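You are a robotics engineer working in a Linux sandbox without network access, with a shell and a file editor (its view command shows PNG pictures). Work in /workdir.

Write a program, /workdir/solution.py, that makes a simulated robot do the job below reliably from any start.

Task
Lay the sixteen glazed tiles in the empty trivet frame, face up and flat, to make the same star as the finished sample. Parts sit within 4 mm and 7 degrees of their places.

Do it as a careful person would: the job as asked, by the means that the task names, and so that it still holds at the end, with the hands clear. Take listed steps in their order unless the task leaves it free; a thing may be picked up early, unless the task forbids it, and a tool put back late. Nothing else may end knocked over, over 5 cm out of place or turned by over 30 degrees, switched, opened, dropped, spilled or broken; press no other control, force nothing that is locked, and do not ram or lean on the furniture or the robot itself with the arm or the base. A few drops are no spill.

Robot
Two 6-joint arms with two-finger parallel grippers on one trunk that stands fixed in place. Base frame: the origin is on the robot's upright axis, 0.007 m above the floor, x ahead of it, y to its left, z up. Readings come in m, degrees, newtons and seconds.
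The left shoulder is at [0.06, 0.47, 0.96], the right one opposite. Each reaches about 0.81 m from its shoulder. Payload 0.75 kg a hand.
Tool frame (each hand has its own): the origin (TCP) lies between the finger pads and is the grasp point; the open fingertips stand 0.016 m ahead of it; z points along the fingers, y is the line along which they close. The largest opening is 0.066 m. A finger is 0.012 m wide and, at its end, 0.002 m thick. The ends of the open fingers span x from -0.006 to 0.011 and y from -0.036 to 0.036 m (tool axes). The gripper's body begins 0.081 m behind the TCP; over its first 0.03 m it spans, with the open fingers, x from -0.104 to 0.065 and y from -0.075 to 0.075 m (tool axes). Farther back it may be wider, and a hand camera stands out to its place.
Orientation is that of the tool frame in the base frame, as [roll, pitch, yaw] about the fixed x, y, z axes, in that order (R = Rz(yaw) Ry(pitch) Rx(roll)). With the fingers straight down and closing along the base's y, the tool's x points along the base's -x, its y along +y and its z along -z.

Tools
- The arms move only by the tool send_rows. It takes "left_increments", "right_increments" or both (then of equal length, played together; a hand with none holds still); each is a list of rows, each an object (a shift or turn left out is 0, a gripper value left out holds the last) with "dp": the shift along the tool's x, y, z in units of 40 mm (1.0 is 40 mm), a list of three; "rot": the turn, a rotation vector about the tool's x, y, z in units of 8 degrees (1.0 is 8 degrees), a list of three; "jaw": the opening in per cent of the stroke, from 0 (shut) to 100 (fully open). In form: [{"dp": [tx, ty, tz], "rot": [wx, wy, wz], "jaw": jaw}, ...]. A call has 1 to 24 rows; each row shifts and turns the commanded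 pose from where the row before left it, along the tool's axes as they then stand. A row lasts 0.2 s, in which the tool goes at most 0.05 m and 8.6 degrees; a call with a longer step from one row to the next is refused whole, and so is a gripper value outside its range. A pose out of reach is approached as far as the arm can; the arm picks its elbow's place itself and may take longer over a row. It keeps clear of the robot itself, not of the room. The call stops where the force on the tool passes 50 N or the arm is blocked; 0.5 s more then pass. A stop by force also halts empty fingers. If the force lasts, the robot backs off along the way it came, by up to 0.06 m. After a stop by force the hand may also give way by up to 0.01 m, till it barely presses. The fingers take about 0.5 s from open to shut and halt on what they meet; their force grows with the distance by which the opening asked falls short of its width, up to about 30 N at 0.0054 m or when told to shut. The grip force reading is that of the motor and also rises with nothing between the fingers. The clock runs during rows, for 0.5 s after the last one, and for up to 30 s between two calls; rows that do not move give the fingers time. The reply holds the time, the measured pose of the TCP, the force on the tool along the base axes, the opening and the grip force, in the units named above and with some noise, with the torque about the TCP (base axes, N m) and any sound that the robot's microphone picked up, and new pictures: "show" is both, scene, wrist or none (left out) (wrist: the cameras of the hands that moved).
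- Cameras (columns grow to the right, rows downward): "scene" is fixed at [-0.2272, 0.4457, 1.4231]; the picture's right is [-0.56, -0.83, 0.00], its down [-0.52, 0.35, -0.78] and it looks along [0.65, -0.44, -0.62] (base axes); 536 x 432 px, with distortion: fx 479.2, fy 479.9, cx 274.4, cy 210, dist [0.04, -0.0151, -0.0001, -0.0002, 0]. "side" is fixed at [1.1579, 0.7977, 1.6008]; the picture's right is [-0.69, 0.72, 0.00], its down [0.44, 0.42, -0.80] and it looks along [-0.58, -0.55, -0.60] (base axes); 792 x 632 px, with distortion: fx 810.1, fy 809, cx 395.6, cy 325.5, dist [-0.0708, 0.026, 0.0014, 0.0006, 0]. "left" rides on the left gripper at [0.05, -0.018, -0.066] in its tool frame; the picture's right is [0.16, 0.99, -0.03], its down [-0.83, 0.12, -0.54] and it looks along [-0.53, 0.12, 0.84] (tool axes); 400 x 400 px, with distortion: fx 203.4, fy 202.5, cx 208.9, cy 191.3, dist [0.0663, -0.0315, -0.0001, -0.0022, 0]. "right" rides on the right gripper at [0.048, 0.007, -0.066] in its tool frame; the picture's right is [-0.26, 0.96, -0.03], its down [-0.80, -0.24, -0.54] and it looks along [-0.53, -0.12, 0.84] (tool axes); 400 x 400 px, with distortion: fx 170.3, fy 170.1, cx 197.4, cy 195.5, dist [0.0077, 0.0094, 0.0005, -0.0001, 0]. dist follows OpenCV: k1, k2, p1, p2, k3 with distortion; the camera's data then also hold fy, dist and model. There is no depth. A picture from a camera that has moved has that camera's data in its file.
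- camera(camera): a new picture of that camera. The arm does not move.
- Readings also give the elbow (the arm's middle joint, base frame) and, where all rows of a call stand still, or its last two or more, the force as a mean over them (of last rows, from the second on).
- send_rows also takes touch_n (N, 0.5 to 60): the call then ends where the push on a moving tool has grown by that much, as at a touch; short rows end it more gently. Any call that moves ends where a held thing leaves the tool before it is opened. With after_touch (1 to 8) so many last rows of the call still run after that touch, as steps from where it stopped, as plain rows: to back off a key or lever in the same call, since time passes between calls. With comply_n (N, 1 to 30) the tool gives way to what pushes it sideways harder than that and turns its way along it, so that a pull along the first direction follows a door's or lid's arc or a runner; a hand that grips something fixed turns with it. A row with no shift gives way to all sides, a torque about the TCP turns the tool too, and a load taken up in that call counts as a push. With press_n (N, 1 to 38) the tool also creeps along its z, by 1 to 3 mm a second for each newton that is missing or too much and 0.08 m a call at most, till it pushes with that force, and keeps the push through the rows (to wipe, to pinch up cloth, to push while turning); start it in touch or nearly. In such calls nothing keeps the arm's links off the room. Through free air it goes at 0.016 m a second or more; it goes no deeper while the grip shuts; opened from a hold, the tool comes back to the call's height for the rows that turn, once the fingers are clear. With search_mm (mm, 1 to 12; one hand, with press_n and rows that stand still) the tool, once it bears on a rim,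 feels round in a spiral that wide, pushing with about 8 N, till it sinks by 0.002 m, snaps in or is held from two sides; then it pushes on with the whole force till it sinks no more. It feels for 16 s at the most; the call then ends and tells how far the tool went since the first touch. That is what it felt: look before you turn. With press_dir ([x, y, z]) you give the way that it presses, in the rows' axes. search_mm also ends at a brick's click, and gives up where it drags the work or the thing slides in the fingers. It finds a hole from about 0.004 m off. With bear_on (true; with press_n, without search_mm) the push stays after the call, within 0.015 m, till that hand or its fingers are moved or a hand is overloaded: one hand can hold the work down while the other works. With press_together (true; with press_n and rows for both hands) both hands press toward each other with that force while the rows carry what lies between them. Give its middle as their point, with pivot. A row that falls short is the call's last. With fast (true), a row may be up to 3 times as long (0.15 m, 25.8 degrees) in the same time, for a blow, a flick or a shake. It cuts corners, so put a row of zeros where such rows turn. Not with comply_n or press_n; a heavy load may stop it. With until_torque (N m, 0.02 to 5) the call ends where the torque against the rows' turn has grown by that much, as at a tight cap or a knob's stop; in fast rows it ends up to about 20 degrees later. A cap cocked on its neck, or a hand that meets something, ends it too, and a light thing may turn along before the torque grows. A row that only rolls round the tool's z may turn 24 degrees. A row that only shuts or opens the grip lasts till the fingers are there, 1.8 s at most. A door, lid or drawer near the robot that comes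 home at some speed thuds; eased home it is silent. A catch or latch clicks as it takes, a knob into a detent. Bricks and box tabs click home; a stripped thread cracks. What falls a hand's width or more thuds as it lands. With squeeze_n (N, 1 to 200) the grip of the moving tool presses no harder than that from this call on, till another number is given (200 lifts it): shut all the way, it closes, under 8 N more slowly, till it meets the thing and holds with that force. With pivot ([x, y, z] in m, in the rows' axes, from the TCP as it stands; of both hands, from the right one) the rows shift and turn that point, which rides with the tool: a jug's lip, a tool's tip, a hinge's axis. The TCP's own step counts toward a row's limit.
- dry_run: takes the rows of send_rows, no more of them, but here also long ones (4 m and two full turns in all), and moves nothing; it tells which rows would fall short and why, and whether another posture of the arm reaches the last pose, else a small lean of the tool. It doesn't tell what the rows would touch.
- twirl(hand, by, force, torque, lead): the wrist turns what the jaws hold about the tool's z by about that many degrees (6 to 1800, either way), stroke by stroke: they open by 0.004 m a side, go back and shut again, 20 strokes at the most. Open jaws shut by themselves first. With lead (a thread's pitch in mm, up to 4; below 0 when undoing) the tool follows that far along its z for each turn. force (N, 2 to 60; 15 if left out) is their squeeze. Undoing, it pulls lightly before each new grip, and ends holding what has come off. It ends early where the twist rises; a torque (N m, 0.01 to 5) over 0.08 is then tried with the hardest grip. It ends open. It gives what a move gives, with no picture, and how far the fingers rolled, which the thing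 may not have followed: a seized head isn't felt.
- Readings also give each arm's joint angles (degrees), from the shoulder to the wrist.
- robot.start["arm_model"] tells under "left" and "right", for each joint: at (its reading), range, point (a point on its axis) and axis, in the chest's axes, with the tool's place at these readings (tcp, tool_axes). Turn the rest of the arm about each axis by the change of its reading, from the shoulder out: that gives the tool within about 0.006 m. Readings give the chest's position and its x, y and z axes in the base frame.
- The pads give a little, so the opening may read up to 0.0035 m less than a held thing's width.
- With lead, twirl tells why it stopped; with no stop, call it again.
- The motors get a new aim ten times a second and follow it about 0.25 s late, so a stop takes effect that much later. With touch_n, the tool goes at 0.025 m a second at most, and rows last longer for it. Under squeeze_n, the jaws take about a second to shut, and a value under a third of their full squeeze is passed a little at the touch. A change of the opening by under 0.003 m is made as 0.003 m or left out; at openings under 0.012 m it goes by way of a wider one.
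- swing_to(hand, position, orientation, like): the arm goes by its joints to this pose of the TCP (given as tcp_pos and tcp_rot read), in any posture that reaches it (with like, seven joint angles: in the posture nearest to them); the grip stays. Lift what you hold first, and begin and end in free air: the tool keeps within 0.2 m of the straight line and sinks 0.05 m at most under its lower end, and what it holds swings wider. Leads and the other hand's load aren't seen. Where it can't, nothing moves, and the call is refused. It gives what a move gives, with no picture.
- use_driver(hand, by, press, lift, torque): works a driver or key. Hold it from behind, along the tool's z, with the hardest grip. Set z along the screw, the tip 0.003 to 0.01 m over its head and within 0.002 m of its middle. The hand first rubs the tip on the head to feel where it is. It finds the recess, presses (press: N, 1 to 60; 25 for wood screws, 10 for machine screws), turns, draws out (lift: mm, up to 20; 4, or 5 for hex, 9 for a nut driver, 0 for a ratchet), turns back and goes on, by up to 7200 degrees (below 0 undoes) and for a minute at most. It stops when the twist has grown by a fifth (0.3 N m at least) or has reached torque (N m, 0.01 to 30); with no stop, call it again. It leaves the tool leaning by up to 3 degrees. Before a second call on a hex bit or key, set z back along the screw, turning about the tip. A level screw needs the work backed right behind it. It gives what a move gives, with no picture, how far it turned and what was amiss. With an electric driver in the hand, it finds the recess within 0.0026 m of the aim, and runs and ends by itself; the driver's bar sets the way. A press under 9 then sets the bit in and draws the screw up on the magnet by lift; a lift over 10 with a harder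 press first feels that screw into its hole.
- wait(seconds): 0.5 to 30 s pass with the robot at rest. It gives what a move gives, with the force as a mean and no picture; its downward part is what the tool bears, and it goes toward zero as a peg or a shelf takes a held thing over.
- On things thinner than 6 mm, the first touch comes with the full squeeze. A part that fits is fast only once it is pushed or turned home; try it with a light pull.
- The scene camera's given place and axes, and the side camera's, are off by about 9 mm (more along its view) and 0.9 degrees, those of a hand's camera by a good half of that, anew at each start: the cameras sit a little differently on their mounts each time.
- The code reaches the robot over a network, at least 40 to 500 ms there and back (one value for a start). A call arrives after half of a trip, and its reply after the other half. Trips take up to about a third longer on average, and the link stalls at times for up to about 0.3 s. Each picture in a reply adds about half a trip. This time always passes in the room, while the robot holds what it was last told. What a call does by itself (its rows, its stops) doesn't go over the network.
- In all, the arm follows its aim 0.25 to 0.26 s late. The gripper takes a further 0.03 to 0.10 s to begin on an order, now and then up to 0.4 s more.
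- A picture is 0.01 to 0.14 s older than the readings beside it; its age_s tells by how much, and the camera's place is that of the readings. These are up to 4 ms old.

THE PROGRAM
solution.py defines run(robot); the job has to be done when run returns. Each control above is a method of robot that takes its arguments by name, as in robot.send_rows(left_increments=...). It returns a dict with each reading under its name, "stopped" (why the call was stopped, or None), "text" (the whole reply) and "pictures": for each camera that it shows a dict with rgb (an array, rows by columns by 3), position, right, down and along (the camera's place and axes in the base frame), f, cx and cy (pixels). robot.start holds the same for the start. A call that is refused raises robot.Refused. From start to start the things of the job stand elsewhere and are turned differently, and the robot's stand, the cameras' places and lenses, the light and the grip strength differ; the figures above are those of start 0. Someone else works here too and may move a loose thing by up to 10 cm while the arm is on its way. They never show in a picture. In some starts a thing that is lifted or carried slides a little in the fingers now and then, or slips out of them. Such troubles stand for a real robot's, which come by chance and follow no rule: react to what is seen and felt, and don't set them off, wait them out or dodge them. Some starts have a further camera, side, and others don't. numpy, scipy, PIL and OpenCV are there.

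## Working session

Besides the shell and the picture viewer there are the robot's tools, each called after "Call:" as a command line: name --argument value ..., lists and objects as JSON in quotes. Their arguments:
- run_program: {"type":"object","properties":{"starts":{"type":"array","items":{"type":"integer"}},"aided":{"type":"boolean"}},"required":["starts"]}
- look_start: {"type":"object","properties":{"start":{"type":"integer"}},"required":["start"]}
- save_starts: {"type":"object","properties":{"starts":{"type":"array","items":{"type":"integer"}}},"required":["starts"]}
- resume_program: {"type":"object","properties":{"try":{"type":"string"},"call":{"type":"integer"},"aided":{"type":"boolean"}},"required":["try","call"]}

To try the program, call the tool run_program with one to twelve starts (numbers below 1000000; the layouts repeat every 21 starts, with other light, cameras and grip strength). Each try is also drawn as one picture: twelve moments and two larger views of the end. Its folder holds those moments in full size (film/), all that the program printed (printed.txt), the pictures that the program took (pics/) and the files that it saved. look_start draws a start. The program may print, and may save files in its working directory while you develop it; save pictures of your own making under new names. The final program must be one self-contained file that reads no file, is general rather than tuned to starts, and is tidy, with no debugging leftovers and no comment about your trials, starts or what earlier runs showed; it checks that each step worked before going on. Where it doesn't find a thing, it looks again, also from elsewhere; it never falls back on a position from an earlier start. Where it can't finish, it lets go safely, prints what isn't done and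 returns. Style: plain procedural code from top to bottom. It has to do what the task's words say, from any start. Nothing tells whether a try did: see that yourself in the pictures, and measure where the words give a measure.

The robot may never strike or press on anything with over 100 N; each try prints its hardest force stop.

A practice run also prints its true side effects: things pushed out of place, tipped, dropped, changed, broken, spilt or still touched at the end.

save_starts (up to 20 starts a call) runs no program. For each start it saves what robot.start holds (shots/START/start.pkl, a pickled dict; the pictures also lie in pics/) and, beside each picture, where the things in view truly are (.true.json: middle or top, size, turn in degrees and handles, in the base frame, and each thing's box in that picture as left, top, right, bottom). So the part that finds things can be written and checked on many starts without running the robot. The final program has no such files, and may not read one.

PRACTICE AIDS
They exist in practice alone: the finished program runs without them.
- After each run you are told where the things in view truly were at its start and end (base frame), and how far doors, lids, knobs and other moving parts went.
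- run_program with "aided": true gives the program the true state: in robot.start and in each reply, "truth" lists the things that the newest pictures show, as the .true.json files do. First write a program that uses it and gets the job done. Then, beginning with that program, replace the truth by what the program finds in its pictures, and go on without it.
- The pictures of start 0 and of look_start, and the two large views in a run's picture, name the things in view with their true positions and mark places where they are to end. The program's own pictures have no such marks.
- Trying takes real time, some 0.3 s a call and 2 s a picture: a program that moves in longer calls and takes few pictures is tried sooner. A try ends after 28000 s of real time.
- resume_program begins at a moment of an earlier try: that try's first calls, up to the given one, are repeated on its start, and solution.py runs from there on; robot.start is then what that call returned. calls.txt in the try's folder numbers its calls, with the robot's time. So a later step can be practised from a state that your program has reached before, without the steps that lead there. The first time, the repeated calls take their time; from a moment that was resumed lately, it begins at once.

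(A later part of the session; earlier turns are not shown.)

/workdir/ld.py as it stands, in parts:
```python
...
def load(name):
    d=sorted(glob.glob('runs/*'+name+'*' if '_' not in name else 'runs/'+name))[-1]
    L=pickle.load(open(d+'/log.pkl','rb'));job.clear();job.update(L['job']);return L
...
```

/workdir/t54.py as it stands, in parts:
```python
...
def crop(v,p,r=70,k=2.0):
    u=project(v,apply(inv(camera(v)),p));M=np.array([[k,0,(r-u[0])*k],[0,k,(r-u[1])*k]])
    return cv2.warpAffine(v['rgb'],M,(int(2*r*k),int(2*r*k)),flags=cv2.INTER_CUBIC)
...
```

Call:
run_program --starts '[2017,2018,2019,2021,2022,2027,2028,2035,2036,2023,2025,2032]'

```text
start 2017: the program ran to its end; ended at 1125 s after 1159 calls; force stops 0; side effects: none; picture: runs/037_start2017/film.png
truly, at the start (base frame, m): empty trivet frame middle [0.469, 0.09, 0.755], turned -52.0 degrees; green square tile middle [0.536, -0.074, 0.753], turned -146.0 degrees; red square tile middle [0.374, 0.242, 0.753], turned 9.0 degrees; green square tile middle [0.542, 0.367, 0.753], turned -51.0 degrees; yellow square tile middle [0.611, 0.343, 0.753], turned 180.0 degrees; green square tile middle [0.608, -0.096, 0.753], turned 24.0 degrees; red square tile middle [0.466, 0.334, 0.753], turned 35.0 degrees; green square tile middle [0.379, -0.164, 0.753], turned -6.0 degrees; yellow square tile middle [0.471, -0.168, 0.753], turned -3.0 degrees; blue diamond tile middle [0.456, 0.265, 0.753], turned -147.0 degrees; white diamond tile middle [0.642, 0.255, 0.753], turned -88.0 degrees; blue diamond tile middle [0.553, 0.281, 0.753], turned -100.0 degrees; white diamond tile middle [0.466, -0.1, 0.753], turned 136.0 degrees; blue diamond tile middle [0.53, -0.159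, 0.753], turned 90.0 degrees; white diamond tile middle [0.4, 0.353, 0.753], turned -146.0 degrees; blue diamond tile middle [0.636, -0.169, 0.753], turned 62.0 degrees
truly, at the end (base frame, m): empty trivet frame middle [0.469, 0.09, 0.755], turned -52.0 degrees; green square tile middle [0.535, 0.051, 0.761], turned -119.0 degrees; red square tile middle [0.543, 0.11, 0.761], turned -164.0 degrees; green square tile middle [0.507, 0.156, 0.761], turned -30.0 degrees; yellow square tile middle [0.449, 0.163, 0.761], turned 15.0 degrees; green square tile middle [0.43, 0.024, 0.761], turned 60.0 degrees; red square tile middle [0.395, 0.069, 0.761], turned 105.0 degrees; green square tile middle [0.402, 0.127, 0.761], turned 60.0 degrees; yellow square tile middle [0.489, 0.016, 0.761], turned -74.0 degrees; blue diamond tile middle [0.444, 0.122, 0.761], turned -51.0 degrees; white diamond tile middle [0.474, 0.13, 0.761], turned -97.0 degrees; blue diamond tile middle [0.493, 0.058, 0.761], turned -52.0 degrees; white diamond tile middle [0.427, 0.095, 0.761], turned 172.0 degrees; blue diamond tile middle [0.501, 0.115, 0.761], turned 38.0 degrees; white diamond tile middle [0.51, 0.084, 0.761], turned 173.0 degrees; blue diamond tile middle [0.436, 0.064, 0.761], turned 38.0 degrees
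All sixteen tiles are laid.

start 2018: the program ran to its end; ended at 994 s after 1017 calls; force stops 0; side effects: none; picture: runs/037_start2018/film.png
truly, at the start (base frame, m): empty trivet frame middle [0.511, -0.013, 0.757], turned -71.0 degrees; green square tile middle [0.6, -0.164, 0.754], turned -156.0 degrees; red square tile middle [0.668, 0.301, 0.754], turned 173.0 degrees; green square tile middle [0.421, 0.192, 0.754], turned -53.0 degrees; yellow square tile middle [0.485, 0.256, 0.754], turned -38.0 degrees; green square tile middle [0.416, -0.284, 0.754], turned -89.0 degrees; red square tile middle [0.485, -0.254, 0.754], turned -30.0 degrees; green square tile middle [0.584, 0.28, 0.754], turned 133.0 degrees; yellow square tile middle [0.662, -0.2, 0.754], turned 45.0 degrees; blue diamond tile middle [0.506, 0.172, 0.754], turned 72.0 degrees; white diamond tile middle [0.571, -0.254, 0.754], turned -120.0 degrees; blue diamond tile middle [0.681, 0.17, 0.754], turned -102.0 degrees; white diamond tile middle [0.649, -0.268, 0.754], turned 117.0 degrees; blue diamond tile middle [0.519, -0.187, 0.754], turned -170.0 degrees; white diamond tile middle [0.402, 0.288, 0.754], turned -135.0 degrees; blue diamond tile middle [0.4, -0.177, 0.754], turned 13.0 degrees
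truly, at the end (base frame, m): empty trivet frame middle [0.511, -0.013, 0.757], turned -71.0 degrees; green square tile middle [0.56, -0.07, 0.763], turned -139.0 degrees; red square tile middle [0.586, -0.017, 0.763], turned 176.0 degrees; green square tile middle [0.566, 0.037, 0.763], turned -48.0 degrees; yellow square tile middle [0.515, 0.061, 0.763], turned -3.0 degrees; green square tile middle [0.454, -0.064, 0.763], turned -139.0 degrees; red square tile middle [0.436, -0.008, 0.763], turned 87.0 degrees; green square tile middle [0.461, 0.043, 0.763], turned 132.0 degrees; yellow square tile middle [0.507, -0.088, 0.763], turned -4.0 degrees; blue diamond tile middle [0.548, 0.001, 0.763], turned 19.0 degrees; white diamond tile middle [0.492, -0.05, 0.763], turned -116.0 degrees; blue diamond tile middle [0.497, 0.026, 0.763], turned -71.0 degrees; white diamond tile middle [0.547, -0.03, 0.763], turned 154.0 degrees; blue diamond tile middle [0.473, -0.026, 0.763], turned -162.0 degrees; white diamond tile middle [0.474, 0.006, 0.763], turned 154.0 degrees; blue diamond tile middle [0.524, -0.051, 0.763], turned -71.0 degrees
All sixteen tiles are laid.

start 2019: the program ran to its end; ended at 1308 s after 931 calls; force stops 0; side effects: none; picture: runs/037_start2019/film.png
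truly, at the start (base frame, m): empty trivet frame middle [0.454, -0.057, 0.754], turned -68.0 degrees; green square tile middle [0.644, 0.2, 0.752], turned -149.0 degrees; red square tile middle [0.507, -0.26, 0.752], turned 56.0 degrees; green square tile middle [0.568, 0.217, 0.752], turned 179.0 degrees; yellow square tile middle [0.487, 0.203, 0.752], turned -55.0 degrees; green square tile middle [0.58, -0.242, 0.752], turned -89.0 degrees; red square tile middle [0.371, 0.126, 0.752], turned -138.0 degrees; green square tile middle [0.311, -0.297, 0.752], turned 33.0 degrees; yellow square tile middle [0.387, -0.315, 0.752], turned 148.0 degrees; blue diamond tile middle [0.46, 0.1, 0.752], turned -175.0 degrees; white diamond tile middle [0.488, -0.343, 0.752], turned 70.0 degrees; blue diamond tile middle [0.342, -0.236, 0.752], turned 141.0 degrees; white diamond tile middle [0.562, 0.089, 0.752], turned 1.0 degrees; blue diamond tile middle [0.572, -0.325, 0.752], turned -155.0 degrees; white diamond tile middle [0.398, 0.247, 0.752], turned -44.0 degrees; blue diamond tile middle [0.429, -0.216, 0.752], turned -165.0 degrees
truly, at the end (base frame, m): empty trivet frame middle [0.454, -0.057, 0.754], turned -68.0 degrees; green square tile middle [0.503, -0.008, 0.76], turned -135.0 degrees; red square tile middle [0.524, -0.057, 0.76], turned -1.0 degrees; green square tile middle [0.406, -0.007, 0.76], turned 135.0 degrees; yellow square tile middle [0.454, 0.012, 0.76], turned 180.0 degrees; green square tile middle [0.405, -0.105, 0.76], turned -45.0 degrees; red square tile middle [0.385, -0.056, 0.76], turned 90.0 degrees; green square tile middle [0.503, -0.107, 0.76], turned -46.0 degrees; yellow square tile middle [0.453, -0.127, 0.76],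 turned -91.0 degrees; blue diamond tile middle [0.44, -0.023, 0.76], turned 112.0 degrees; white diamond tile middle [0.488, -0.072, 0.76], turned 156.0 degrees; blue diamond tile middle [0.469, -0.092, 0.76], turned 111.0 degrees; white diamond tile middle [0.419, -0.042, 0.76], turned -23.0 degrees; blue diamond tile middle [0.489, -0.042, 0.76], turned -157.0 degrees; white diamond tile middle [0.469, -0.023, 0.76], turned 68.0 degrees; blue diamond tile middle [0.42, -0.07, 0.76], turned -157.0 degrees
All sixteen tiles are laid.

start 2021: the program ran to its end; ended at 1312 s after 1029 calls; force stops 0; side effects: none; picture: runs/037_start2021/film.png
truly, at the start (base frame, m): empty trivet frame middle [0.49, -0.063, 0.752], turned -68.0 degrees; green square tile middle [0.506, -0.24, 0.75], turned 155.0 degrees; red square tile middle [0.682, 0.164, 0.75], turned 160.0 degrees; green square tile middle [0.448, 0.115, 0.75], turned 55.0 degrees; yellow square tile middle [0.6, -0.274, 0.75], turned -168.0 degrees; green square tile middle [0.411, -0.299, 0.75], turned 102.0 degrees; red square tile middle [0.533, 0.197, 0.75], turned -114.0 degrees; green square tile middle [0.341, -0.309, 0.75], turned -97.0 degrees; yellow square tile middle [0.61, 0.161, 0.75], turned -132.0 degrees; blue diamond tile middle [0.464, 0.221, 0.75], turned 68.0 degrees; white diamond tile middle [0.469, -0.327, 0.75], turned 6.0 degrees; blue diamond tile middle [0.673, 0.093, 0.75], turned 154.0 degrees; white diamond tile middle [0.45, -0.232, 0.75], turned 81.0 degrees; blue diamond tile middle [0.555, -0.335, 0.75], turned -128.0 degrees; white diamond tile middle [0.53, 0.12, 0.75], turned -99.0 degrees; blue diamond tile middle [0.589, 0.09,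 0.75], turned -130.0 degrees
truly, at the end (base frame, m): empty trivet frame middle [0.49, -0.063, 0.752], turned -68.0 degrees; green square tile middle [0.438, -0.114, 0.758], turned 135.0 degrees; red square tile middle [0.563, -0.063, 0.758], turned 0.0 degrees; green square tile middle [0.439, -0.01, 0.758], turned 46.0 degrees; yellow square tile middle [0.489, -0.135, 0.758], turned 179.0 degrees; green square tile middle [0.541, -0.011, 0.758], turned 135.0 degrees; red square tile middle [0.417, -0.062, 0.758], turned 179.0 degrees; green square tile middle [0.541, -0.114, 0.758], turned 45.0 degrees; yellow square tile middle [0.49, 0.01, 0.758], turned 180.0 degrees; blue diamond tile middle [0.505, -0.098, 0.758], turned -68.0 degrees; white diamond tile middle [0.453, -0.046, 0.758], turned 159.0 degrees; blue diamond tile middle [0.475, -0.026, 0.758], turned 113.0 degrees; white diamond tile middle [0.527, -0.077, 0.758], turned 156.0 degrees; blue diamond tile middle [0.454, -0.077, 0.758], turned 22.0 degrees; white diamond tile middle [0.505, -0.025, 0.758], turned -113.0 degrees; blue diamond tile middle [0.525, -0.048, 0.758], turned -159.0 degrees
All sixteen tiles are laid.

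start 2022: the program ran to its end; ended at 1515 s after 1278 calls; force stops 0; side effects: none; picture: runs/037_start2022/film.png
truly, at the start (base frame, m): empty trivet frame middle [0.5, -0.029, 0.767], turned -78.0 degrees; green square tile middle [0.449, 0.172, 0.765], turned 25.0 degrees; red square tile middle [0.464, -0.3, 0.765], turned 105.0 degrees; green square tile middle [0.598, 0.214, 0.765], turned 38.0 degrees; yellow square tile middle [0.566, -0.192, 0.765], turned -61.0 degrees; green square tile middle [0.649, -0.223, 0.765], turned -121.0 degrees; red square tile middle [0.541, 0.241, 0.765], turned 128.0 degrees; green square tile middle [0.376, -0.288, 0.765], turned -152.0 degrees; yellow square tile middle [0.693, 0.203, 0.765], turned -39.0 degrees; blue diamond tile middle [0.497, -0.197, 0.765], turned 94.0 degrees; white diamond tile middle [0.683, 0.104, 0.765], turned 151.0 degrees; blue diamond tile middle [0.423, -0.169, 0.765], turned -68.0 degrees; white diamond tile middle [0.524, 0.166, 0.765], turned -73.0 degrees; blue diamond tile middle [0.609, -0.311, 0.765], turned -152.0 degrees; white diamond tile middle [0.478, 0.236, 0.765], turned 140.0 degrees; blue diamond tile middle [0.525, -0.285, 0.765], turned 126.0 degrees
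truly, at the end (base frame, m): empty trivet frame middle [0.5, -0.029, 0.767], turned -78.0 degrees; green square tile middle [0.459, 0.031, 0.773], turned -55.0 degrees; red square tile middle [0.571, -0.042, 0.773], turned 170.0 degrees; green square tile middle [0.559, 0.012, 0.773], turned 33.0 degrees; yellow square tile middle [0.487, -0.101, 0.773], turned -10.0 degrees; green square tile middle [0.441, -0.069, 0.773], turned -146.0 degrees; red square tile middle [0.429, -0.015, 0.773], turned 170.0 degrees; green square tile middle [0.54, -0.089, 0.773], turned 125.0 degrees; yellow square tile middle [0.512, 0.043, 0.773], turned 170.0 degrees; blue diamond tile middle [0.508, -0.067, 0.773], turned 101.0 degrees; white diamond tile middle [0.479, -0.062, 0.773], turned 59.0 degrees; blue diamond tile middle [0.538, -0.02, 0.773], turned 10.0 degrees; white diamond tile middle [0.533, -0.05, 0.773], turned -34.0 degrees; blue diamond tile middle [0.461, -0.036, 0.773], turned -168.0 degrees; white diamond tile middle [0.468, -0.008, 0.773], turned 147.0 degrees; blue diamond tile middle [0.491, 0.009, 0.773], turned 103.0 degrees
All sixteen tiles are laid.

start 2027: the program ran to its end; ended at 1202 s after 1104 calls; force stops 0; side effects: none; picture: runs/037_start2027/film.png
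truly, at the start (base frame, m): empty trivet frame middle [0.545, 0.024, 0.763], turned -51.0 degrees; green square tile middle [0.669, 0.303, 0.761], turned -20.0 degrees; red square tile middle [0.508, 0.287, 0.761], turned 124.0 degrees; green square tile middle [0.413, 0.218, 0.761], turned -38.0 degrees; yellow square tile middle [0.613, 0.285, 0.761], turned -31.0 degrees; green square tile middle [0.674, -0.128, 0.761], turned -88.0 degrees; red square tile middle [0.503, -0.216, 0.761], turned 126.0 degrees; green square tile middle [0.435, -0.21, 0.761], turned 106.0 degrees; yellow square tile middle [0.602, -0.123, 0.761], turned 167.0 degrees; blue diamond tile middle [0.523, 0.217, 0.761], turned -39.0 degrees; white diamond tile middle [0.58, -0.253, 0.761], turned -82.0 degrees; blue diamond tile middle [0.668, 0.204, 0.761], turned -97.0 degrees; white diamond tile middle [0.529, -0.124, 0.761], turned 178.0 degrees; blue diamond tile middle [0.432, 0.314, 0.761], turned 74.0 degrees; white diamond tile middle [0.598, 0.218, 0.761], turned -145.0 degrees; blue diamond tile middle [0.661, -0.217, 0.761], turned 0.0 degrees
truly, at the end (base frame, m): empty trivet frame middle [0.545, 0.024, 0.763], turned -51.0 degrees; green square tile middle [0.578, 0.084, 0.768], turned -28.0 degrees; red square tile middle [0.611, 0.044, 0.768], turned 16.0 degrees; green square tile middle [0.485, 0.057, 0.768], turned 61.0 degrees; yellow square tile middle [0.526, 0.09, 0.768], turned -74.0 degrees; green square tile middle [0.512, -0.036, 0.768], turned -29.0 degrees; red square tile middle [0.479, 0.005, 0.768], turned 106.0 degrees; green square tile middle [0.606, -0.008, 0.768], turned 151.0 degrees; yellow square tile middle [0.565, -0.041, 0.768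], turned -164.0 degrees; blue diamond tile middle [0.522, 0.053, 0.768], turned -51.0 degrees; white diamond tile middle [0.541, -0.013, 0.768], turned -96.0 degrees; blue diamond tile middle [0.574, 0.047, 0.768], turned -141.0 degrees; white diamond tile middle [0.508, 0.028, 0.768], turned 174.0 degrees; blue diamond tile middle [0.57, -0.004, 0.768], turned -52.0 degrees; white diamond tile middle [0.584, 0.02, 0.768], turned 174.0 degrees; blue diamond tile middle [0.516, 0.0, 0.768], turned 39.0 degrees
All sixteen tiles are laid.

start 2028: the program ran to its end; ended at 1996 s after 1389 calls; force stops 0; side effects: none; picture: runs/037_start2028/film.png
truly, at the start (base frame, m): empty trivet frame middle [0.544, -0.035, 0.766], turned -79.0 degrees; green square tile middle [0.716, 0.17, 0.764], turned -10.0 degrees; red square tile middle [0.652, 0.195, 0.764], turned 169.0 degrees; green square tile middle [0.546, 0.206, 0.764], turned -153.0 degrees; yellow square tile middle [0.46, 0.149, 0.764], turned -152.0 degrees; green square tile middle [0.623, -0.25, 0.764], turned -118.0 degrees; red square tile middle [0.471, -0.275, 0.764], turned 75.0 degrees; green square tile middle [0.571, -0.21, 0.764], turned -160.0 degrees; yellow square tile middle [0.368, -0.268, 0.764], turned -79.0 degrees; blue diamond tile middle [0.462, 0.225, 0.764], turned 171.0 degrees; white diamond tile middle [0.601, 0.112, 0.764], turned -159.0 degrees; blue diamond tile middle [0.682, 0.108, 0.764], turned 138.0 degrees; white diamond tile middle [0.529, 0.146, 0.764], turned -9.0 degrees; blue diamond tile middle [0.383, -0.177, 0.764], turned -104.0 degrees; white diamond tile middle [0.483, -0.199, 0.764], turned 66.0 degrees; blue diamond tile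 middle [0.53, -0.328, 0.764], turned 168.0 degrees
truly, at the end (base frame, m): empty trivet frame middle [0.544, -0.035, 0.766], turned -79.0 degrees; green square tile middle [0.505, 0.023, 0.772], turned -57.0 degrees; red square tile middle [0.475, -0.021, 0.772], turned 168.0 degrees; green square tile middle [0.602, 0.005, 0.772], turned -147.0 degrees; yellow square tile middle [0.558, 0.034, 0.772], turned -101.0 degrees; green square tile middle [0.484, -0.073, 0.772], turned -147.0 degrees; red square tile middle [0.612, -0.049, 0.772], turned 167.0 degrees; green square tile middle [0.582, -0.093, 0.772], turned -147.0 degrees; yellow square tile middle [0.529, -0.103, 0.772], turned 78.0 degrees; blue diamond tile middle [0.537, 0.003, 0.772], turned -79.0 degrees; white diamond tile middle [0.52, -0.067, 0.772], turned -125.0 degrees; blue diamond tile middle [0.506, -0.042, 0.772], turned -168.0 degrees; white diamond tile middle [0.511, -0.013, 0.772], turned -34.0 degrees; blue diamond tile middle [0.581, -0.028, 0.772], turned 11.0 degrees; white diamond tile middle [0.575, -0.056, 0.772], turned 146.0 degrees; blue diamond tile middle [0.55, -0.073, 0.772], turned 100.0 degrees
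All sixteen tiles are laid.

start 2035: the program ran to its end; ended at 1179 s after 1078 calls; force stops 0; side effects: none; picture: runs/037_start2035/film.png
truly, at the start (base frame, m): empty trivet frame middle [0.501, 0.045, 0.75], turned -65.0 degrees; green square tile middle [0.396, 0.221, 0.748], turned 56.0 degrees; red square tile middle [0.633, -0.135, 0.748], turned -91.0 degrees; green square tile middle [0.592, 0.307, 0.748], turned 135.0 degrees; yellow square tile middle [0.531, -0.118, 0.748], turned 157.0 degrees; green square tile middle [0.664, 0.317, 0.748], turned -59.0 degrees; red square tile middle [0.459, -0.217, 0.748], turned -45.0 degrees; green square tile middle [0.384, -0.202, 0.748], turned -136.0 degrees; yellow square tile middle [0.483, 0.298, 0.748], turned -139.0 degrees; blue diamond tile middle [0.481, 0.223, 0.748], turned 62.0 degrees; white diamond tile middle [0.514, -0.211, 0.748], turned -88.0 degrees; blue diamond tile middle [0.643, 0.231, 0.748], turned 26.0 degrees; white diamond tile middle [0.451, -0.136, 0.748], turned 128.0 degrees; blue diamond tile middle [0.585, -0.223, 0.748], turned -139.0 degrees; white diamond tile middle [0.4, 0.319, 0.748], turned 128.0 degrees; blue diamond tile middle [0.556, 0.237, 0.748], turned -119.0 degrees
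truly, at the end (base frame, m): empty trivet frame middle [0.501, 0.045, 0.75], turned -65.0 degrees; green square tile middle [0.445, 0.095, 0.756], turned 139.0 degrees; red square tile middle [0.574, 0.049, 0.756], turned -87.0 degrees; green square tile middle [0.45, -0.011, 0.756], turned 138.0 degrees; yellow square tile middle [0.505, -0.029, 0.756], turned 93.0 degrees; green square tile middle [0.551, 0.1, 0.756], turned -131.0 degrees; red square tile middle [0.428, 0.041, 0.756], turned 93.0 degrees; green square tile middle [0.556, -0.005, 0.756], turned -131.0 degrees; yellow square tile middle [0.497, 0.118, 0.756], turned -177.0 degrees; blue diamond tile middle [0.518, 0.009, 0.756], turned 115.0 degrees; white diamond tile middle [0.486, 0.006, 0.756], turned -110.0 degrees; blue diamond tile middle [0.484, 0.082, 0.756], turned -64.0 degrees; white diamond tile middle [0.463, 0.059, 0.756], turned 160.0 degrees; blue diamond tile middle [0.464, 0.027, 0.756], turned -155.0 degrees; white diamond tile middle [0.538, 0.031, 0.756], turned -19.0 degrees; blue diamond tile middle [0.537, 0.062, 0.756], turned -154.0 degrees
All sixteen tiles are laid.

start 2036: the program ran to its end; ended at 920 s after 951 calls; force stops 0; side effects: none; picture: runs/037_start2036/film.png
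truly, at the start (base frame, m): empty trivet frame middle [0.462, 0.011, 0.764], turned -63.0 degrees; green square tile middle [0.615, 0.303, 0.763], turned -172.0 degrees; red square tile middle [0.369, 0.193, 0.763], turned -101.0 degrees; green square tile middle [0.438, -0.246, 0.763], turned -4.0 degrees; yellow square tile middle [0.537, -0.183, 0.763], turned -79.0 degrees; green square tile middle [0.623, -0.175, 0.763], turned 121.0 degrees; red square tile middle [0.549, 0.288, 0.763], turned 10.0 degrees; green square tile middle [0.448, 0.326, 0.763], turned -52.0 degrees; yellow square tile middle [0.35, -0.229, 0.763], turned 111.0 degrees; blue diamond tile middle [0.44, 0.223, 0.763], turned 159.0 degrees; white diamond tile middle [0.62, -0.236, 0.763], turned -22.0 degrees; blue diamond tile middle [0.608, 0.225, 0.763], turned 138.0 degrees; white diamond tile middle [0.532, 0.228, 0.763], turned -27.0 degrees; blue diamond tile middle [0.549, -0.238, 0.763], turned 148.0 degrees; white diamond tile middle [0.366, 0.312, 0.763], turned 113.0 degrees; blue diamond tile middle [0.444, -0.159, 0.763], turned -59.0 degrees
truly, at the end (base frame, m): empty trivet frame middle [0.462, 0.011, 0.764], turned -63.0 degrees; green square tile middle [0.412, 0.054, 0.77], turned 141.0 degrees; red square tile middle [0.397, 0.006, 0.77], turned 95.0 degrees; green square tile middle [0.419, -0.039, 0.77], turned -41.0 degrees; yellow square tile middle [0.456, 0.078, 0.77], turned 5.0 degrees; green square tile middle [0.513, -0.031, 0.77], turned 140.0 degrees; red square tile middle [0.529, 0.017, 0.77], turned -84.0 degrees; green square tile middle [0.505, 0.062, 0.77], turned -39.0 degrees; yellow square tile middle [0.469, -0.054, 0.77], turned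 4.0 degrees; blue diamond tile middle [0.494, 0.027, 0.77], turned 27.0 degrees; white diamond tile middle [0.496, 0.0, 0.77], turned -18.0 degrees; blue diamond tile middle [0.446, 0.043, 0.77], turned 118.0 degrees; white diamond tile middle [0.428, 0.023, 0.77], turned -17.0 degrees; blue diamond tile middle [0.43, -0.005, 0.77], turned -153.0 degrees; white diamond tile middle [0.473, 0.045, 0.77], turned -107.0 degrees; blue diamond tile middle [0.48, -0.021, 0.77], turned -62.0 degrees
All sixteen tiles are laid.

start 2023: the program ran to its end; ended at 960 s after 925 calls; force stops 0; side effects: none; picture: runs/037_start2023/film.png
truly, at the start (base frame, m): empty trivet frame middle [0.458, 0.0, 0.766], turned -84.0 degrees; green square tile middle [0.402, -0.264, 0.764], turned -20.0 degrees; red square tile middle [0.321, -0.221, 0.764], turned -171.0 degrees; green square tile middle [0.581, 0.234, 0.764], turned -163.0 degrees; yellow square tile middle [0.395, 0.172, 0.764], turned 5.0 degrees; green square tile middle [0.588, -0.18, 0.764], turned -152.0 degrees; red square tile middle [0.493, -0.186, 0.764], turned 111.0 degrees; green square tile middle [0.666, 0.234, 0.764], turned 6.0 degrees; yellow square tile middle [0.495, 0.23, 0.764], turned -11.0 degrees; blue diamond tile middle [0.439, 0.26, 0.764], turned 29.0 degrees; white diamond tile middle [0.478, -0.265, 0.764], turned 158.0 degrees; blue diamond tile middle [0.656, 0.126, 0.764], turned 158.0 degrees; white diamond tile middle [0.429, -0.167, 0.764], turned 26.0 degrees; blue diamond tile middle [0.548, -0.306, 0.764], turned -128.0 degrees; white diamond tile middle [0.486, 0.164, 0.764], turned 139.0 degrees; blue diamond tile middle [0.364, -0.138,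 0.764], turned -10.0 degrees
truly, at the end (base frame, m): empty trivet frame middle [0.458, 0.0, 0.766], turned -84.0 degrees; green square tile middle [0.392, -0.036, 0.773], turned -152.0 degrees; red square tile middle [0.529, -0.021, 0.773], turned -17.0 degrees; green square tile middle [0.523, 0.035, 0.773], turned 119.0 degrees; yellow square tile middle [0.436, -0.072, 0.773], turned 74.0 degrees; green square tile middle [0.493, -0.064, 0.773], turned -152.0 degrees; red square tile middle [0.386, 0.021, 0.773], turned 163.0 degrees; green square tile middle [0.422, 0.066, 0.773], turned -61.0 degrees; yellow square tile middle [0.479, 0.072, 0.773], turned 74.0 degrees; blue diamond tile middle [0.498, 0.004, 0.773], turned 6.0 degrees; white diamond tile middle [0.489, -0.025, 0.773], turned -39.0 degrees; blue diamond tile middle [0.453, 0.04, 0.773], turned 96.0 degrees; white diamond tile middle [0.432, -0.032, 0.773], turned 51.0 degrees; blue diamond tile middle [0.418, -0.004, 0.773], turned 6.0 degrees; white diamond tile middle [0.425, 0.025, 0.773], turned 141.0 degrees; blue diamond tile middle [0.461, -0.04, 0.773], turned -84.0 degrees
All sixteen tiles are laid.

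start 2025: the program ran to its end; ended at 957 s after 953 calls; force stops 0; side effects: none; picture: runs/037_start2025/film.png
truly, at the start (base frame, m): empty trivet frame middle [0.47, -0.037, 0.761], turned -86.0 degrees; green square tile middle [0.597, -0.223, 0.759], turned 64.0 degrees; red square tile middle [0.33, -0.291, 0.759], turned 138.0 degrees; green square tile middle [0.542, 0.223, 0.759], turned -149.0 degrees; yellow square tile middle [0.532, -0.194, 0.759], turned -144.0 degrees; green square tile middle [0.422, -0.302, 0.759], turned -35.0 degrees; red square tile middle [0.707, 0.194, 0.759], turned 180.0 degrees; green square tile middle [0.439, 0.173, 0.759], turned 79.0 degrees; yellow square tile middle [0.625, 0.199, 0.759], turned -161.0 degrees; blue diamond tile middle [0.579, 0.119, 0.759], turned 47.0 degrees; white diamond tile middle [0.649, 0.107, 0.759], turned -78.0 degrees; blue diamond tile middle [0.501, -0.314, 0.759], turned 141.0 degrees; white diamond tile middle [0.458, -0.203, 0.759], turned 11.0 degrees; blue diamond tile middle [0.558, -0.308, 0.759], turned 153.0 degrees; white diamond tile middle [0.492, 0.141, 0.759], turned -102.0 degrees; blue diamond tile middle [0.461, 0.224, 0.759], turned 152.0 degrees
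truly, at the end (base frame, m): empty trivet frame middle [0.47, -0.037, 0.761], turned -86.0 degrees; green square tile middle [0.408, -0.067, 0.767], turned 26.0 degrees; red square tile middle [0.404, -0.015, 0.767], turned 72.0 degrees; green square tile middle [0.439, 0.025, 0.767], turned -154.0 degrees; yellow square tile middle [0.447, -0.102, 0.767], turned -109.0 degrees; green square tile middle [0.5, -0.099, 0.767], turned -154.0 degrees; red square tile middle [0.535, -0.059, 0.767], turned 161.0 degrees; green square tile middle [0.532, -0.006, 0.767], turned 26.0 degrees; yellow square tile middle [0.492, 0.03, 0.767], turned 162.0 degrees; blue diamond tile middle [0.432, -0.04, 0.767], turned 3.0 degrees; white diamond tile middle [0.495, -0.009, 0.767], turned -131.0 degrees; blue diamond tile middle [0.472, -0.074, 0.767], turned 92.0 degrees; white diamond tile middle [0.498, -0.061, 0.767], turned 138.0 degrees; blue diamond tile middle [0.507, -0.034, 0.767], turned -177.0 degrees; white diamond tile middle [0.441, -0.012, 0.767], turned -41.0 degrees; blue diamond tile middle [0.468, 0.001, 0.767], turned -87.0 degrees
All sixteen tiles are laid.

start 2032: the program ran to its end; ended at 1068 s after 931 calls; force stops 0; side effects: none; picture: runs/037_start2032/film.png
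truly, at the start (base frame, m): empty trivet frame middle [0.526, 0.007, 0.752], turned -72.0 degrees; green square tile middle [0.581, 0.314, 0.75], turned -119.0 degrees; red square tile middle [0.649, -0.163, 0.75], turned -73.0 degrees; green square tile middle [0.44, 0.198, 0.75], turned -67.0 degrees; yellow square tile middle [0.501, 0.289, 0.75], turned -134.0 degrees; green square tile middle [0.663, 0.288, 0.75], turned -41.0 degrees; red square tile middle [0.568, -0.154, 0.75], turned 162.0 degrees; green square tile middle [0.493, -0.259, 0.75], turned -128.0 degrees; yellow square tile middle [0.414, -0.218, 0.75], turned 87.0 degrees; blue diamond tile middle [0.42, 0.292, 0.75], turned 69.0 degrees; white diamond tile middle [0.585, -0.22, 0.75], turned -133.0 degrees; blue diamond tile middle [0.664, 0.216, 0.75], turned 138.0 degrees; white diamond tile middle [0.482, -0.152, 0.75], turned 111.0 degrees; blue diamond tile middle [0.678, -0.248, 0.75], turned 132.0 degrees; white diamond tile middle [0.509, 0.195, 0.75], turned 56.0 degrees; blue diamond tile middle [0.411, -0.129, 0.75], turned 142.0 degrees
truly, at the end (base frame, m): empty trivet frame middle [0.526, 0.007, 0.752], turned -72.0 degrees; green square tile middle [0.478, 0.061, 0.758], turned -139.0 degrees; red square tile middle [0.598, 0.002, 0.758], turned -95.0 degrees; green square tile middle [0.471, -0.04, 0.758], turned -48.0 degrees; yellow square tile middle [0.531, 0.079, 0.758], turned -94.0 degrees; green square tile middle [0.579, 0.055, 0.758], turned -49.0 degrees; red square tile middle [0.454, 0.012, 0.758], turned 176.0 degrees; green square tile middle [0.572, -0.046, 0.758], turned -139.0 degrees; yellow square tile middle [0.521, -0.064, 0.758], turned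 176.0 degrees; blue diamond tile middle [0.562, 0.019, 0.758], turned 19.0 degrees; white diamond tile middle [0.507, -0.028, 0.758], turned -117.0 degrees; blue diamond tile middle [0.512, 0.046, 0.758], turned 108.0 degrees; white diamond tile middle [0.56, -0.01, 0.758], turned 154.0 degrees; blue diamond tile middle [0.488, -0.006, 0.758], turned -162.0 degrees; white diamond tile middle [0.491, 0.025, 0.758], turned -26.0 degrees; blue diamond tile middle [0.538, -0.029, 0.758], turned 109.0 degrees
All sixteen tiles are laid.
```

```bash
cd /workdir && cat > t67.py <<'E'
import numpy as np
D={
2017:"469 90 -52;535 51 -119;543 110 -164;507 156 -30;449 163 15;430 24 60;395 69 105;402 127 60;489 16 -74;444 122 -51;474 130 -97;493 58 -52;427 95 172;501 115 38;510 84 173;436 64 38",
2018:"511 -13 -71;560 -70 -139;586 -17 176;566 37 -48;515 61 -3;454 -64 -139;436 -8 87;461 43 132;507 -88 -4;548 1 19;492 -50 -116;497 26 -71;547 -30 154;473 -26 -162;474 6 154;524 -51 -71",
2019:"454 -57 -68;503 -8 -135;524 -57 -1;406 -7 135;454 12 180;405 -105 -45;385 -56 90;503 -107 -46;453 -127 -91;440 -23 112;488 -72 156;469 -92 111;419 -42 -23;489 -42 -157;469 -23 68;420 -70 -157",
2021:"490 -63 -68;438 -114 135;563 -63 0;439 -10 46;489 -135 179;541 -11 135;417 -62 179;541 -114 45;490 10 180;505 -98 -68;453 -46 159;475 -26 113;527 -77 156;454 -77 22;505 -25 -113;525 -48 -159",
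2022:"500 -29 -78;459 31 -55;571 -42 170;559 12 33;487 -101 -10;441 -69 -146;429 -15 170;540 -89 125;512 43 170;508 -67 101;479 -62 59;538 -20 10;533 -50 -34;461 -36 -168;468 -8 147;491 9 103",
2027:"545 24 -51;578 84 -28;611 44 16;485 57 61;526 90 -74;512 -36 -29;479 5 106;606 -8 151;565 -41 -164;522 53 -51;541 -13 -96;574 47 -141;508 28 174;570 -4 -52;584 20 174;516 0 39",
2028:"544 -35 -79;505 23 -57;475 -21 168;602 5 -147;558 34 -101;484 -73 -147;612 -49 167;582 -93 -147;529 -103 78;537 3 -79;520 -67 -125;506 -42 -168;511 -13 -34;581 -28 11;575 -56 146;550 -73 100",
2035:"501 45 -65;445 95 139;574 49 -87;450 -11 138;505 -29 93;551 100 -131;428 41 93;556 -5 -131;497 118 -177;518 9 115;486 6 -110;484 82 -64;463 59 160;464 27 -155;538 31 -19;537 62 -154",
2036:"462 11 -63;412 54 141;397 6 95;419 -39 -41;456 78 5;513 -31 140;529 17 -84;505 62 -39;469 -54 4;494 27 27;496 0 -18;446 43 118;428 23 -17;430 -5 -153;473 45 -107;480 -21 -62",
2023:"458 0 -84;392 -36 -152;529 -21 -17;523 35 119;436 -72 74;493 -64 -152;386 21 163;422 66 -61;479 72 74;498 4 6;489 -25 -39;453 40 96;432 -32 51;418 -4 6;425 25 141;461 -40 -84",
2025:"470 -37 -86;408 -67 26;404 -15 72;439 25 -154;447 -102 -109;500 -99 -154;535 -59 161;532 -6 26;492 30 162;432 -40 3;495 -9 -131;472 -74 92;498 -61 138;507 -34 -177;441 -12 -41;468 1 -87",
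2032:"526 7 -72;478 61 -139;598 2 -95;471 -40 -48;531 79 -94;579 55 -49;454 12 176;572 -46 -139;521 -64 176;562 19 19;507 -28 -117;512 46 108;560 -10 154;488 -6 -162;491 25 -26;538 -29 109"}
col="grgygrgybwbwbwb"
for s,t in D.items():
    A=np.array([[float(v) for v in r.split()] for r in t.split(';')]);f=A[0];T=A[1:]
    d=T[:,:2]-f[:2];ang=np.degrees(np.arctan2(d[:,1],d[:,0]))-f[2];slot=np.rint(ang/22.5).astype(int)%16
    sc=np.hypot(*d[:8].T).mean()/(41.4*1.7071)
    r=np.where(slot%2,41.4*1.7071,41.4*.9239)*sc;a=np.radians(slot*22.5+f[2])
    e=np.hypot(*(d-np.c_[r*np.cos(a),r*np.sin(a)]).T)
    per=np.where(slot%2,90,180);dy=(T[:,2]-np.degrees(a)+per/2)%per-per/2
    dy[:8]=(dy[:8]+22.5)%45-22.5
    pat=['.']*16
    for c,k in zip(col,slot): pat[k]=c
    print(s,'scale %.2f'%sc,'max shift %.1f mm'%e.max(),'max turn %.1f'%abs(dy).max(),''.join(pat))
E
python3 t67.py; ls runs/037_start2017 runs/037_start2017/film; python3 -c "
from PIL import Image; import glob
for f in sorted(glob.glob('/workdir/runs/037_start2017/film/*'))[-3:]+['/workdir/runs/037_start2017/film.png']: print(f,Image.open(f).size)"; ls runs/037_start2017/pics | tail -4; head -c 600 runs/037_start2028/calls.txt
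```

```text
2017 scale 1.08 max shift 1.6 mm max turn 1.0 bgwrbgwybgwrbg.y
2018 scale 1.06 max shift 1.6 mm max turn 1.0 bgwrbg.ybgwrbgwy
2019 scale 0.98 max shift 1.4 mm max turn 1.0 bgwrbgwybgwrbg.y
2021 scale 1.03 max shift 1.8 mm max turn 2.0 bgwrbgwybgwrbg.y
2022 scale 1.02 max shift 1.5 mm max turn 2.0 bgwrbg.ybgwrbgwy
2027 scale 0.97 max shift 2.1 mm max turn 1.0 bgwrbg.ybgwrbgwy
2028 scale 0.99 max shift 2.8 mm max turn 1.5 bgwrbg.ybgwrbgwy
2035 scale 1.05 max shift 1.8 mm max turn 1.5 bgwrbg.ybgwrbgwy
2036 scale 0.94 max shift 2.1 mm max turn 1.5 bgwrbgwybgwrbg.y
2023 scale 1.05 max shift 1.7 mm max turn 0.5 bgwrbg.ybgwrbgwy
2025 scale 0.98 max shift 1.3 mm max turn 2.0 bgwrbgwybgwrbg.y
2032 scale 1.02 max shift 2.9 mm max turn 1.5 bgwrbg.ybgwrbgwy
runs/037_start2017:
calls.txt
film
film.png
pics
printed.txt
solution.py

runs/037_start2017/film:
00_0s.png
01_34s.png
02_81s.png
03_120s.png
04_193s.png
05_265s.png
06_406s.png
07_557s.png
08_686s.png
09_801s.png
10_990s.png
11_1125s.png
/workdir/runs/037_start2017/film/09_801s.png (640, 400)
/workdir/runs/037_start2017/film/10_990s.png (640, 400)
/workdir/runs/037_start2017/film/11_1125s.png (640, 400)
/workdir/runs/037_start2017/film.png (1280, 1000)
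984_right.json
984_right.png
997_right.json
997_right.png
1 1.4 s swing_to
2 3.5 s swing_to
3 5.0 s send_rows
4 6.2 s swing_to
5 8.2 s swing_to
6 9.6 s send_rows
7 12.8 s swing_to
8 14.1 s swing_to
9 15.6 s wait
10 16.1 s camera
11 17.7 s swing_to
12 19.2 s wait
13 19.7 s camera
14 21.6 s swing_to
15 23.1 s swing_to
16 24.5 s wait
17 25.1 s camera
18 26.9 s swing_to
19 28.3 s swing_to
20 29.8 s swing_to
21 31.3 s wait
22 31.7 s camera
23 33.5 s swing_to
24 35.0 s wait
25 35.4 s camera
26 38.4 s swing_to
27 40.9 s swing_to
28 42.1 s swing_to
29 43.8 s wait
30 44.2 s camera
31 45.9 s swing_to
32 47.4 s swing_to
33 48.9 s swing_to
34 50.4 s wait
35 50.9
```

View /workdir/runs/037_start2028/film.png

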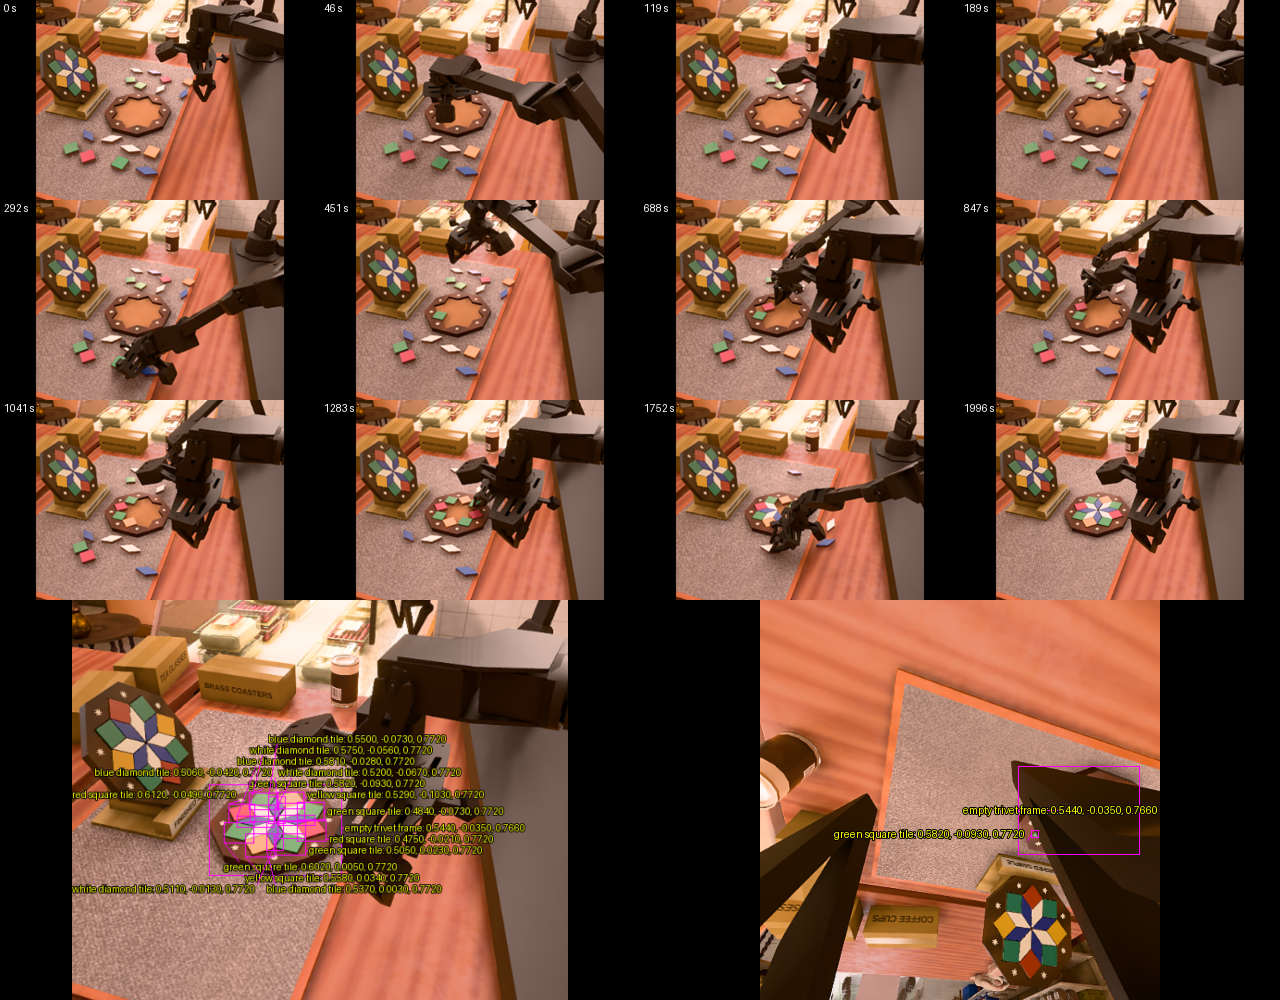

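```bash
cd /workdir && cat > t68.py <<'E'
import glob,json,os,numpy as np
from PIL import Image,ImageDraw
S=[2017,2018,2019,2021,2022,2027,2028,2035,2036,2023,2025,2032]
M=Image.new('RGB',(1600,900))
for i,s in enumerate(S):
    fs=sorted([f for f in glob.glob(f'runs/037_start{s}/pics/*.json') if 'left' in f or 'right' in f],key=lambda f:int(os.path.basename(f).split('_')[0]))
    z=[(int(os.path.basename(f).split('_')[0]),os.path.basename(f).split('_')[1][0],json.load(open(f))['position'][2]) for f in fs]
    ncam=sum('camera' in l for l in open(f'runs/037_start{s}/calls.txt'))
    print(s,len(fs),ncam,' '.join('%d%s:%.2f'%v for v in z if v[0]>125 and v[2]>.925))
    im=Image.open(fs[-1][:-4]+'png').crop((0,0,400,300));ImageDraw.Draw(im).text((4,4),str(s),fill='yellow');M.paste(im,(i%4*400,i//4*300))
M.save('v/end37.png')
E
python3 t68.py
```

```text
2017 135 133 126r:1.07 132r:1.08 145l:1.11 467l:0.97 474l:0.96 484l:0.96 492l:1.11 498l:0.94 702l:0.97 706l:0.96 713l:0.96 719l:1.11 724l:0.94 955r:0.96 959r:0.96 963r:0.95 970l:1.11 975l:0.94 1211l:1.11 1216l:0.94
2018 117 115 131r:1.09 144l:1.09 1061l:1.09 1066l:0.93 1071l:0.96
2019 114 112 131r:1.04 137r:1.10 150l:1.11 980l:1.11 985l:0.95 990l:0.97
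2021 119 117 126r:1.02 131r:1.02 137r:1.05 144r:1.10 157l:1.10 1079l:1.10 1084l:0.94 1089l:0.96
2022 131 129 130r:1.06 136r:1.12 149l:1.11 1325l:1.11 1330l:0.95 1335l:0.97 1341r:0.95
2027 129 127 128r:1.04 134r:1.10 146l:1.12 309r:0.96 313r:0.96 317r:0.95 1147l:1.11 1152l:0.95 1157l:0.97 1163r:0.94
2028 147 145 126r:1.02 131r:1.02 137r:1.05 143r:1.10 156l:1.12 322r:0.98 327r:0.97 337r:0.97 343l:1.12 348l:0.95 387r:0.98 391r:0.97 402r:0.97 407l:1.12 412l:0.95 696l:0.98 700l:0.97 710l:0.97 1311l:0.93 1441l:1.12 1446l:0.95 1451l:0.98 1457r:0.95
2035 127 125 128r:1.06 134r:1.07 147l:1.10 651l:0.96 658l:0.95 668l:0.95 801l:0.96 805l:0.95 809l:0.95 814l:1.10 819l:0.94 824l:0.96 1126l:1.10 1131l:0.94 1137l:0.96
2036 117 115 131r:1.12 144l:1.12 683r:0.97 687r:0.96 691r:0.96 994l:1.11 999l:0.95 1004l:0.97
2023 112 110 128r:1.07 134r:1.08 147l:1.11 969l:1.12 974l:0.95 979l:0.98
2025 118 116 126r:1.04 133r:1.08 146l:1.10 997l:1.10 1002l:0.94 1007l:0.96
2032 113 111 129r:1.04 135r:1.10 148l:1.10 978l:1.10 983l:0.93 988l:0.96
```

View /workdir/v/end37.png

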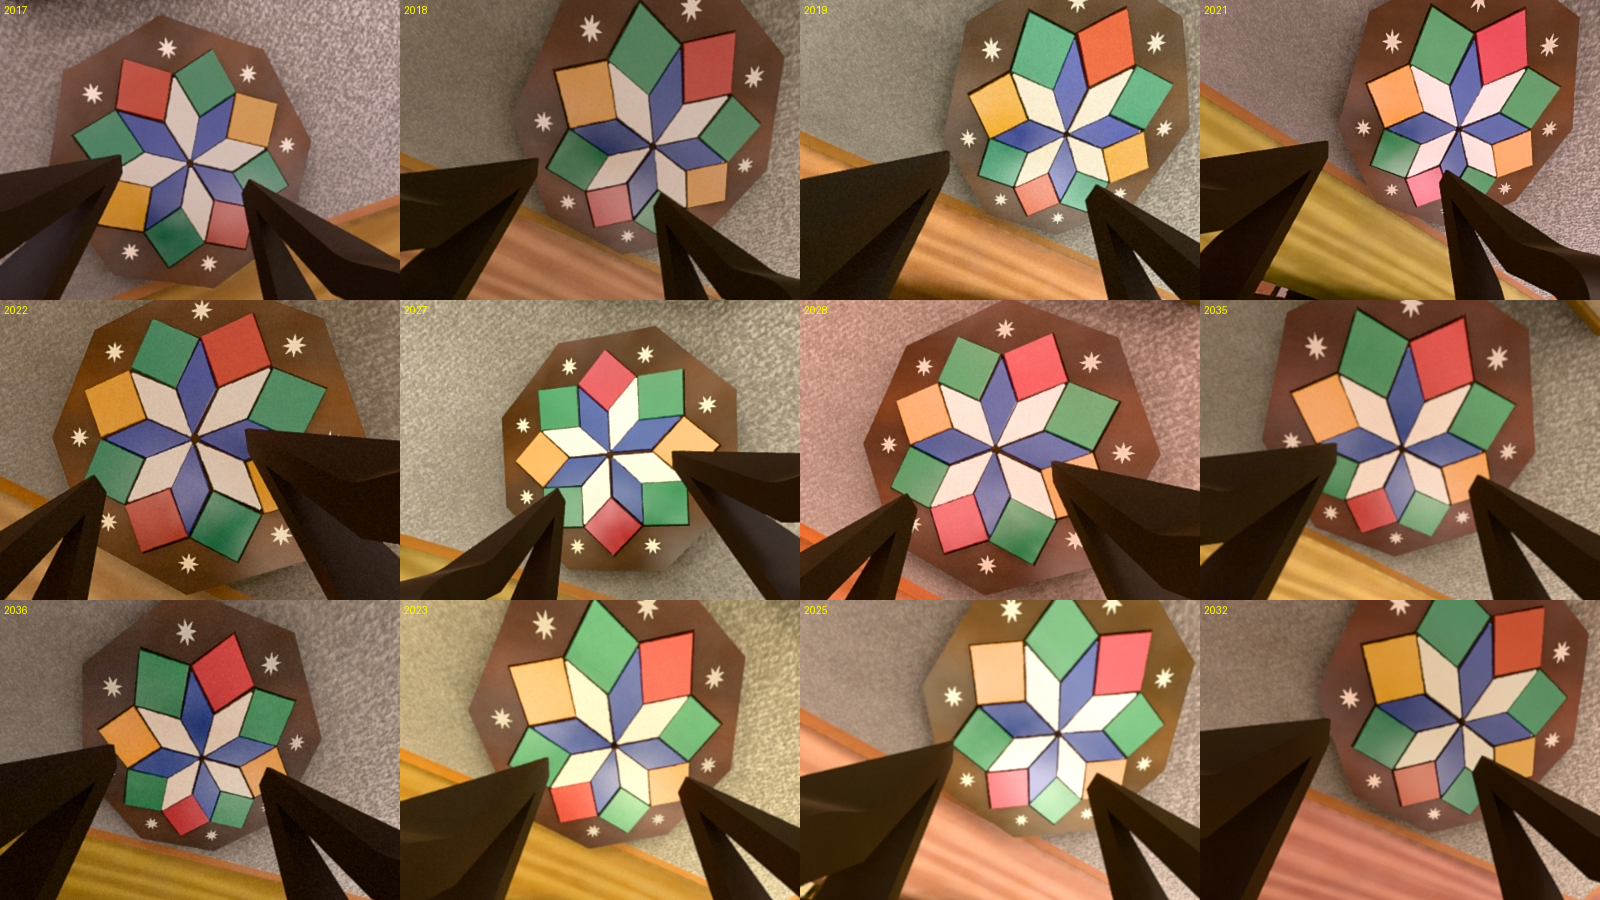

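```bash
cd /workdir && cat > t69.py <<'E'
import glob,json,os,sys,numpy as np
from PIL import Image,ImageDraw
def mont(ev,out,before=3,after=2,run='037'):
    w=320
    M=Image.new('RGB',(w*(before+after),w*len(ev)))
    for r,(s,c) in enumerate(ev):
        fs=sorted([f for f in glob.glob(f'runs/{run}_start{s}/pics/*.png') if 'left' in f or 'right' in f],key=lambda f:int(os.path.basename(f).split('_')[0]))
        n=[int(os.path.basename(f).split('_')[0]) for f in fs];k=n.index(c)
        for j,f in enumerate(fs[k-before:k+after]):
            im=Image.open(f).resize((w,w),Image.LANCZOS);ImageDraw.Draw(im).text((4,4),'%d %s'%(s,os.path.basename(f)),fill='yellow');M.paste(im,(j*w,r*w))
    M.save(out)
if __name__=='__main__':
    mont([(2017,467),(2017,702),(2017,955)],'v/a.png')
    mont([(2028,322),(2028,387),(2035,801)],'v/b.png')
    mont([(2028,696),(2027,309),(2035,651),(2036,683)],'v/c.png')
E
python3 t69.py
```

```text
(no output)
```

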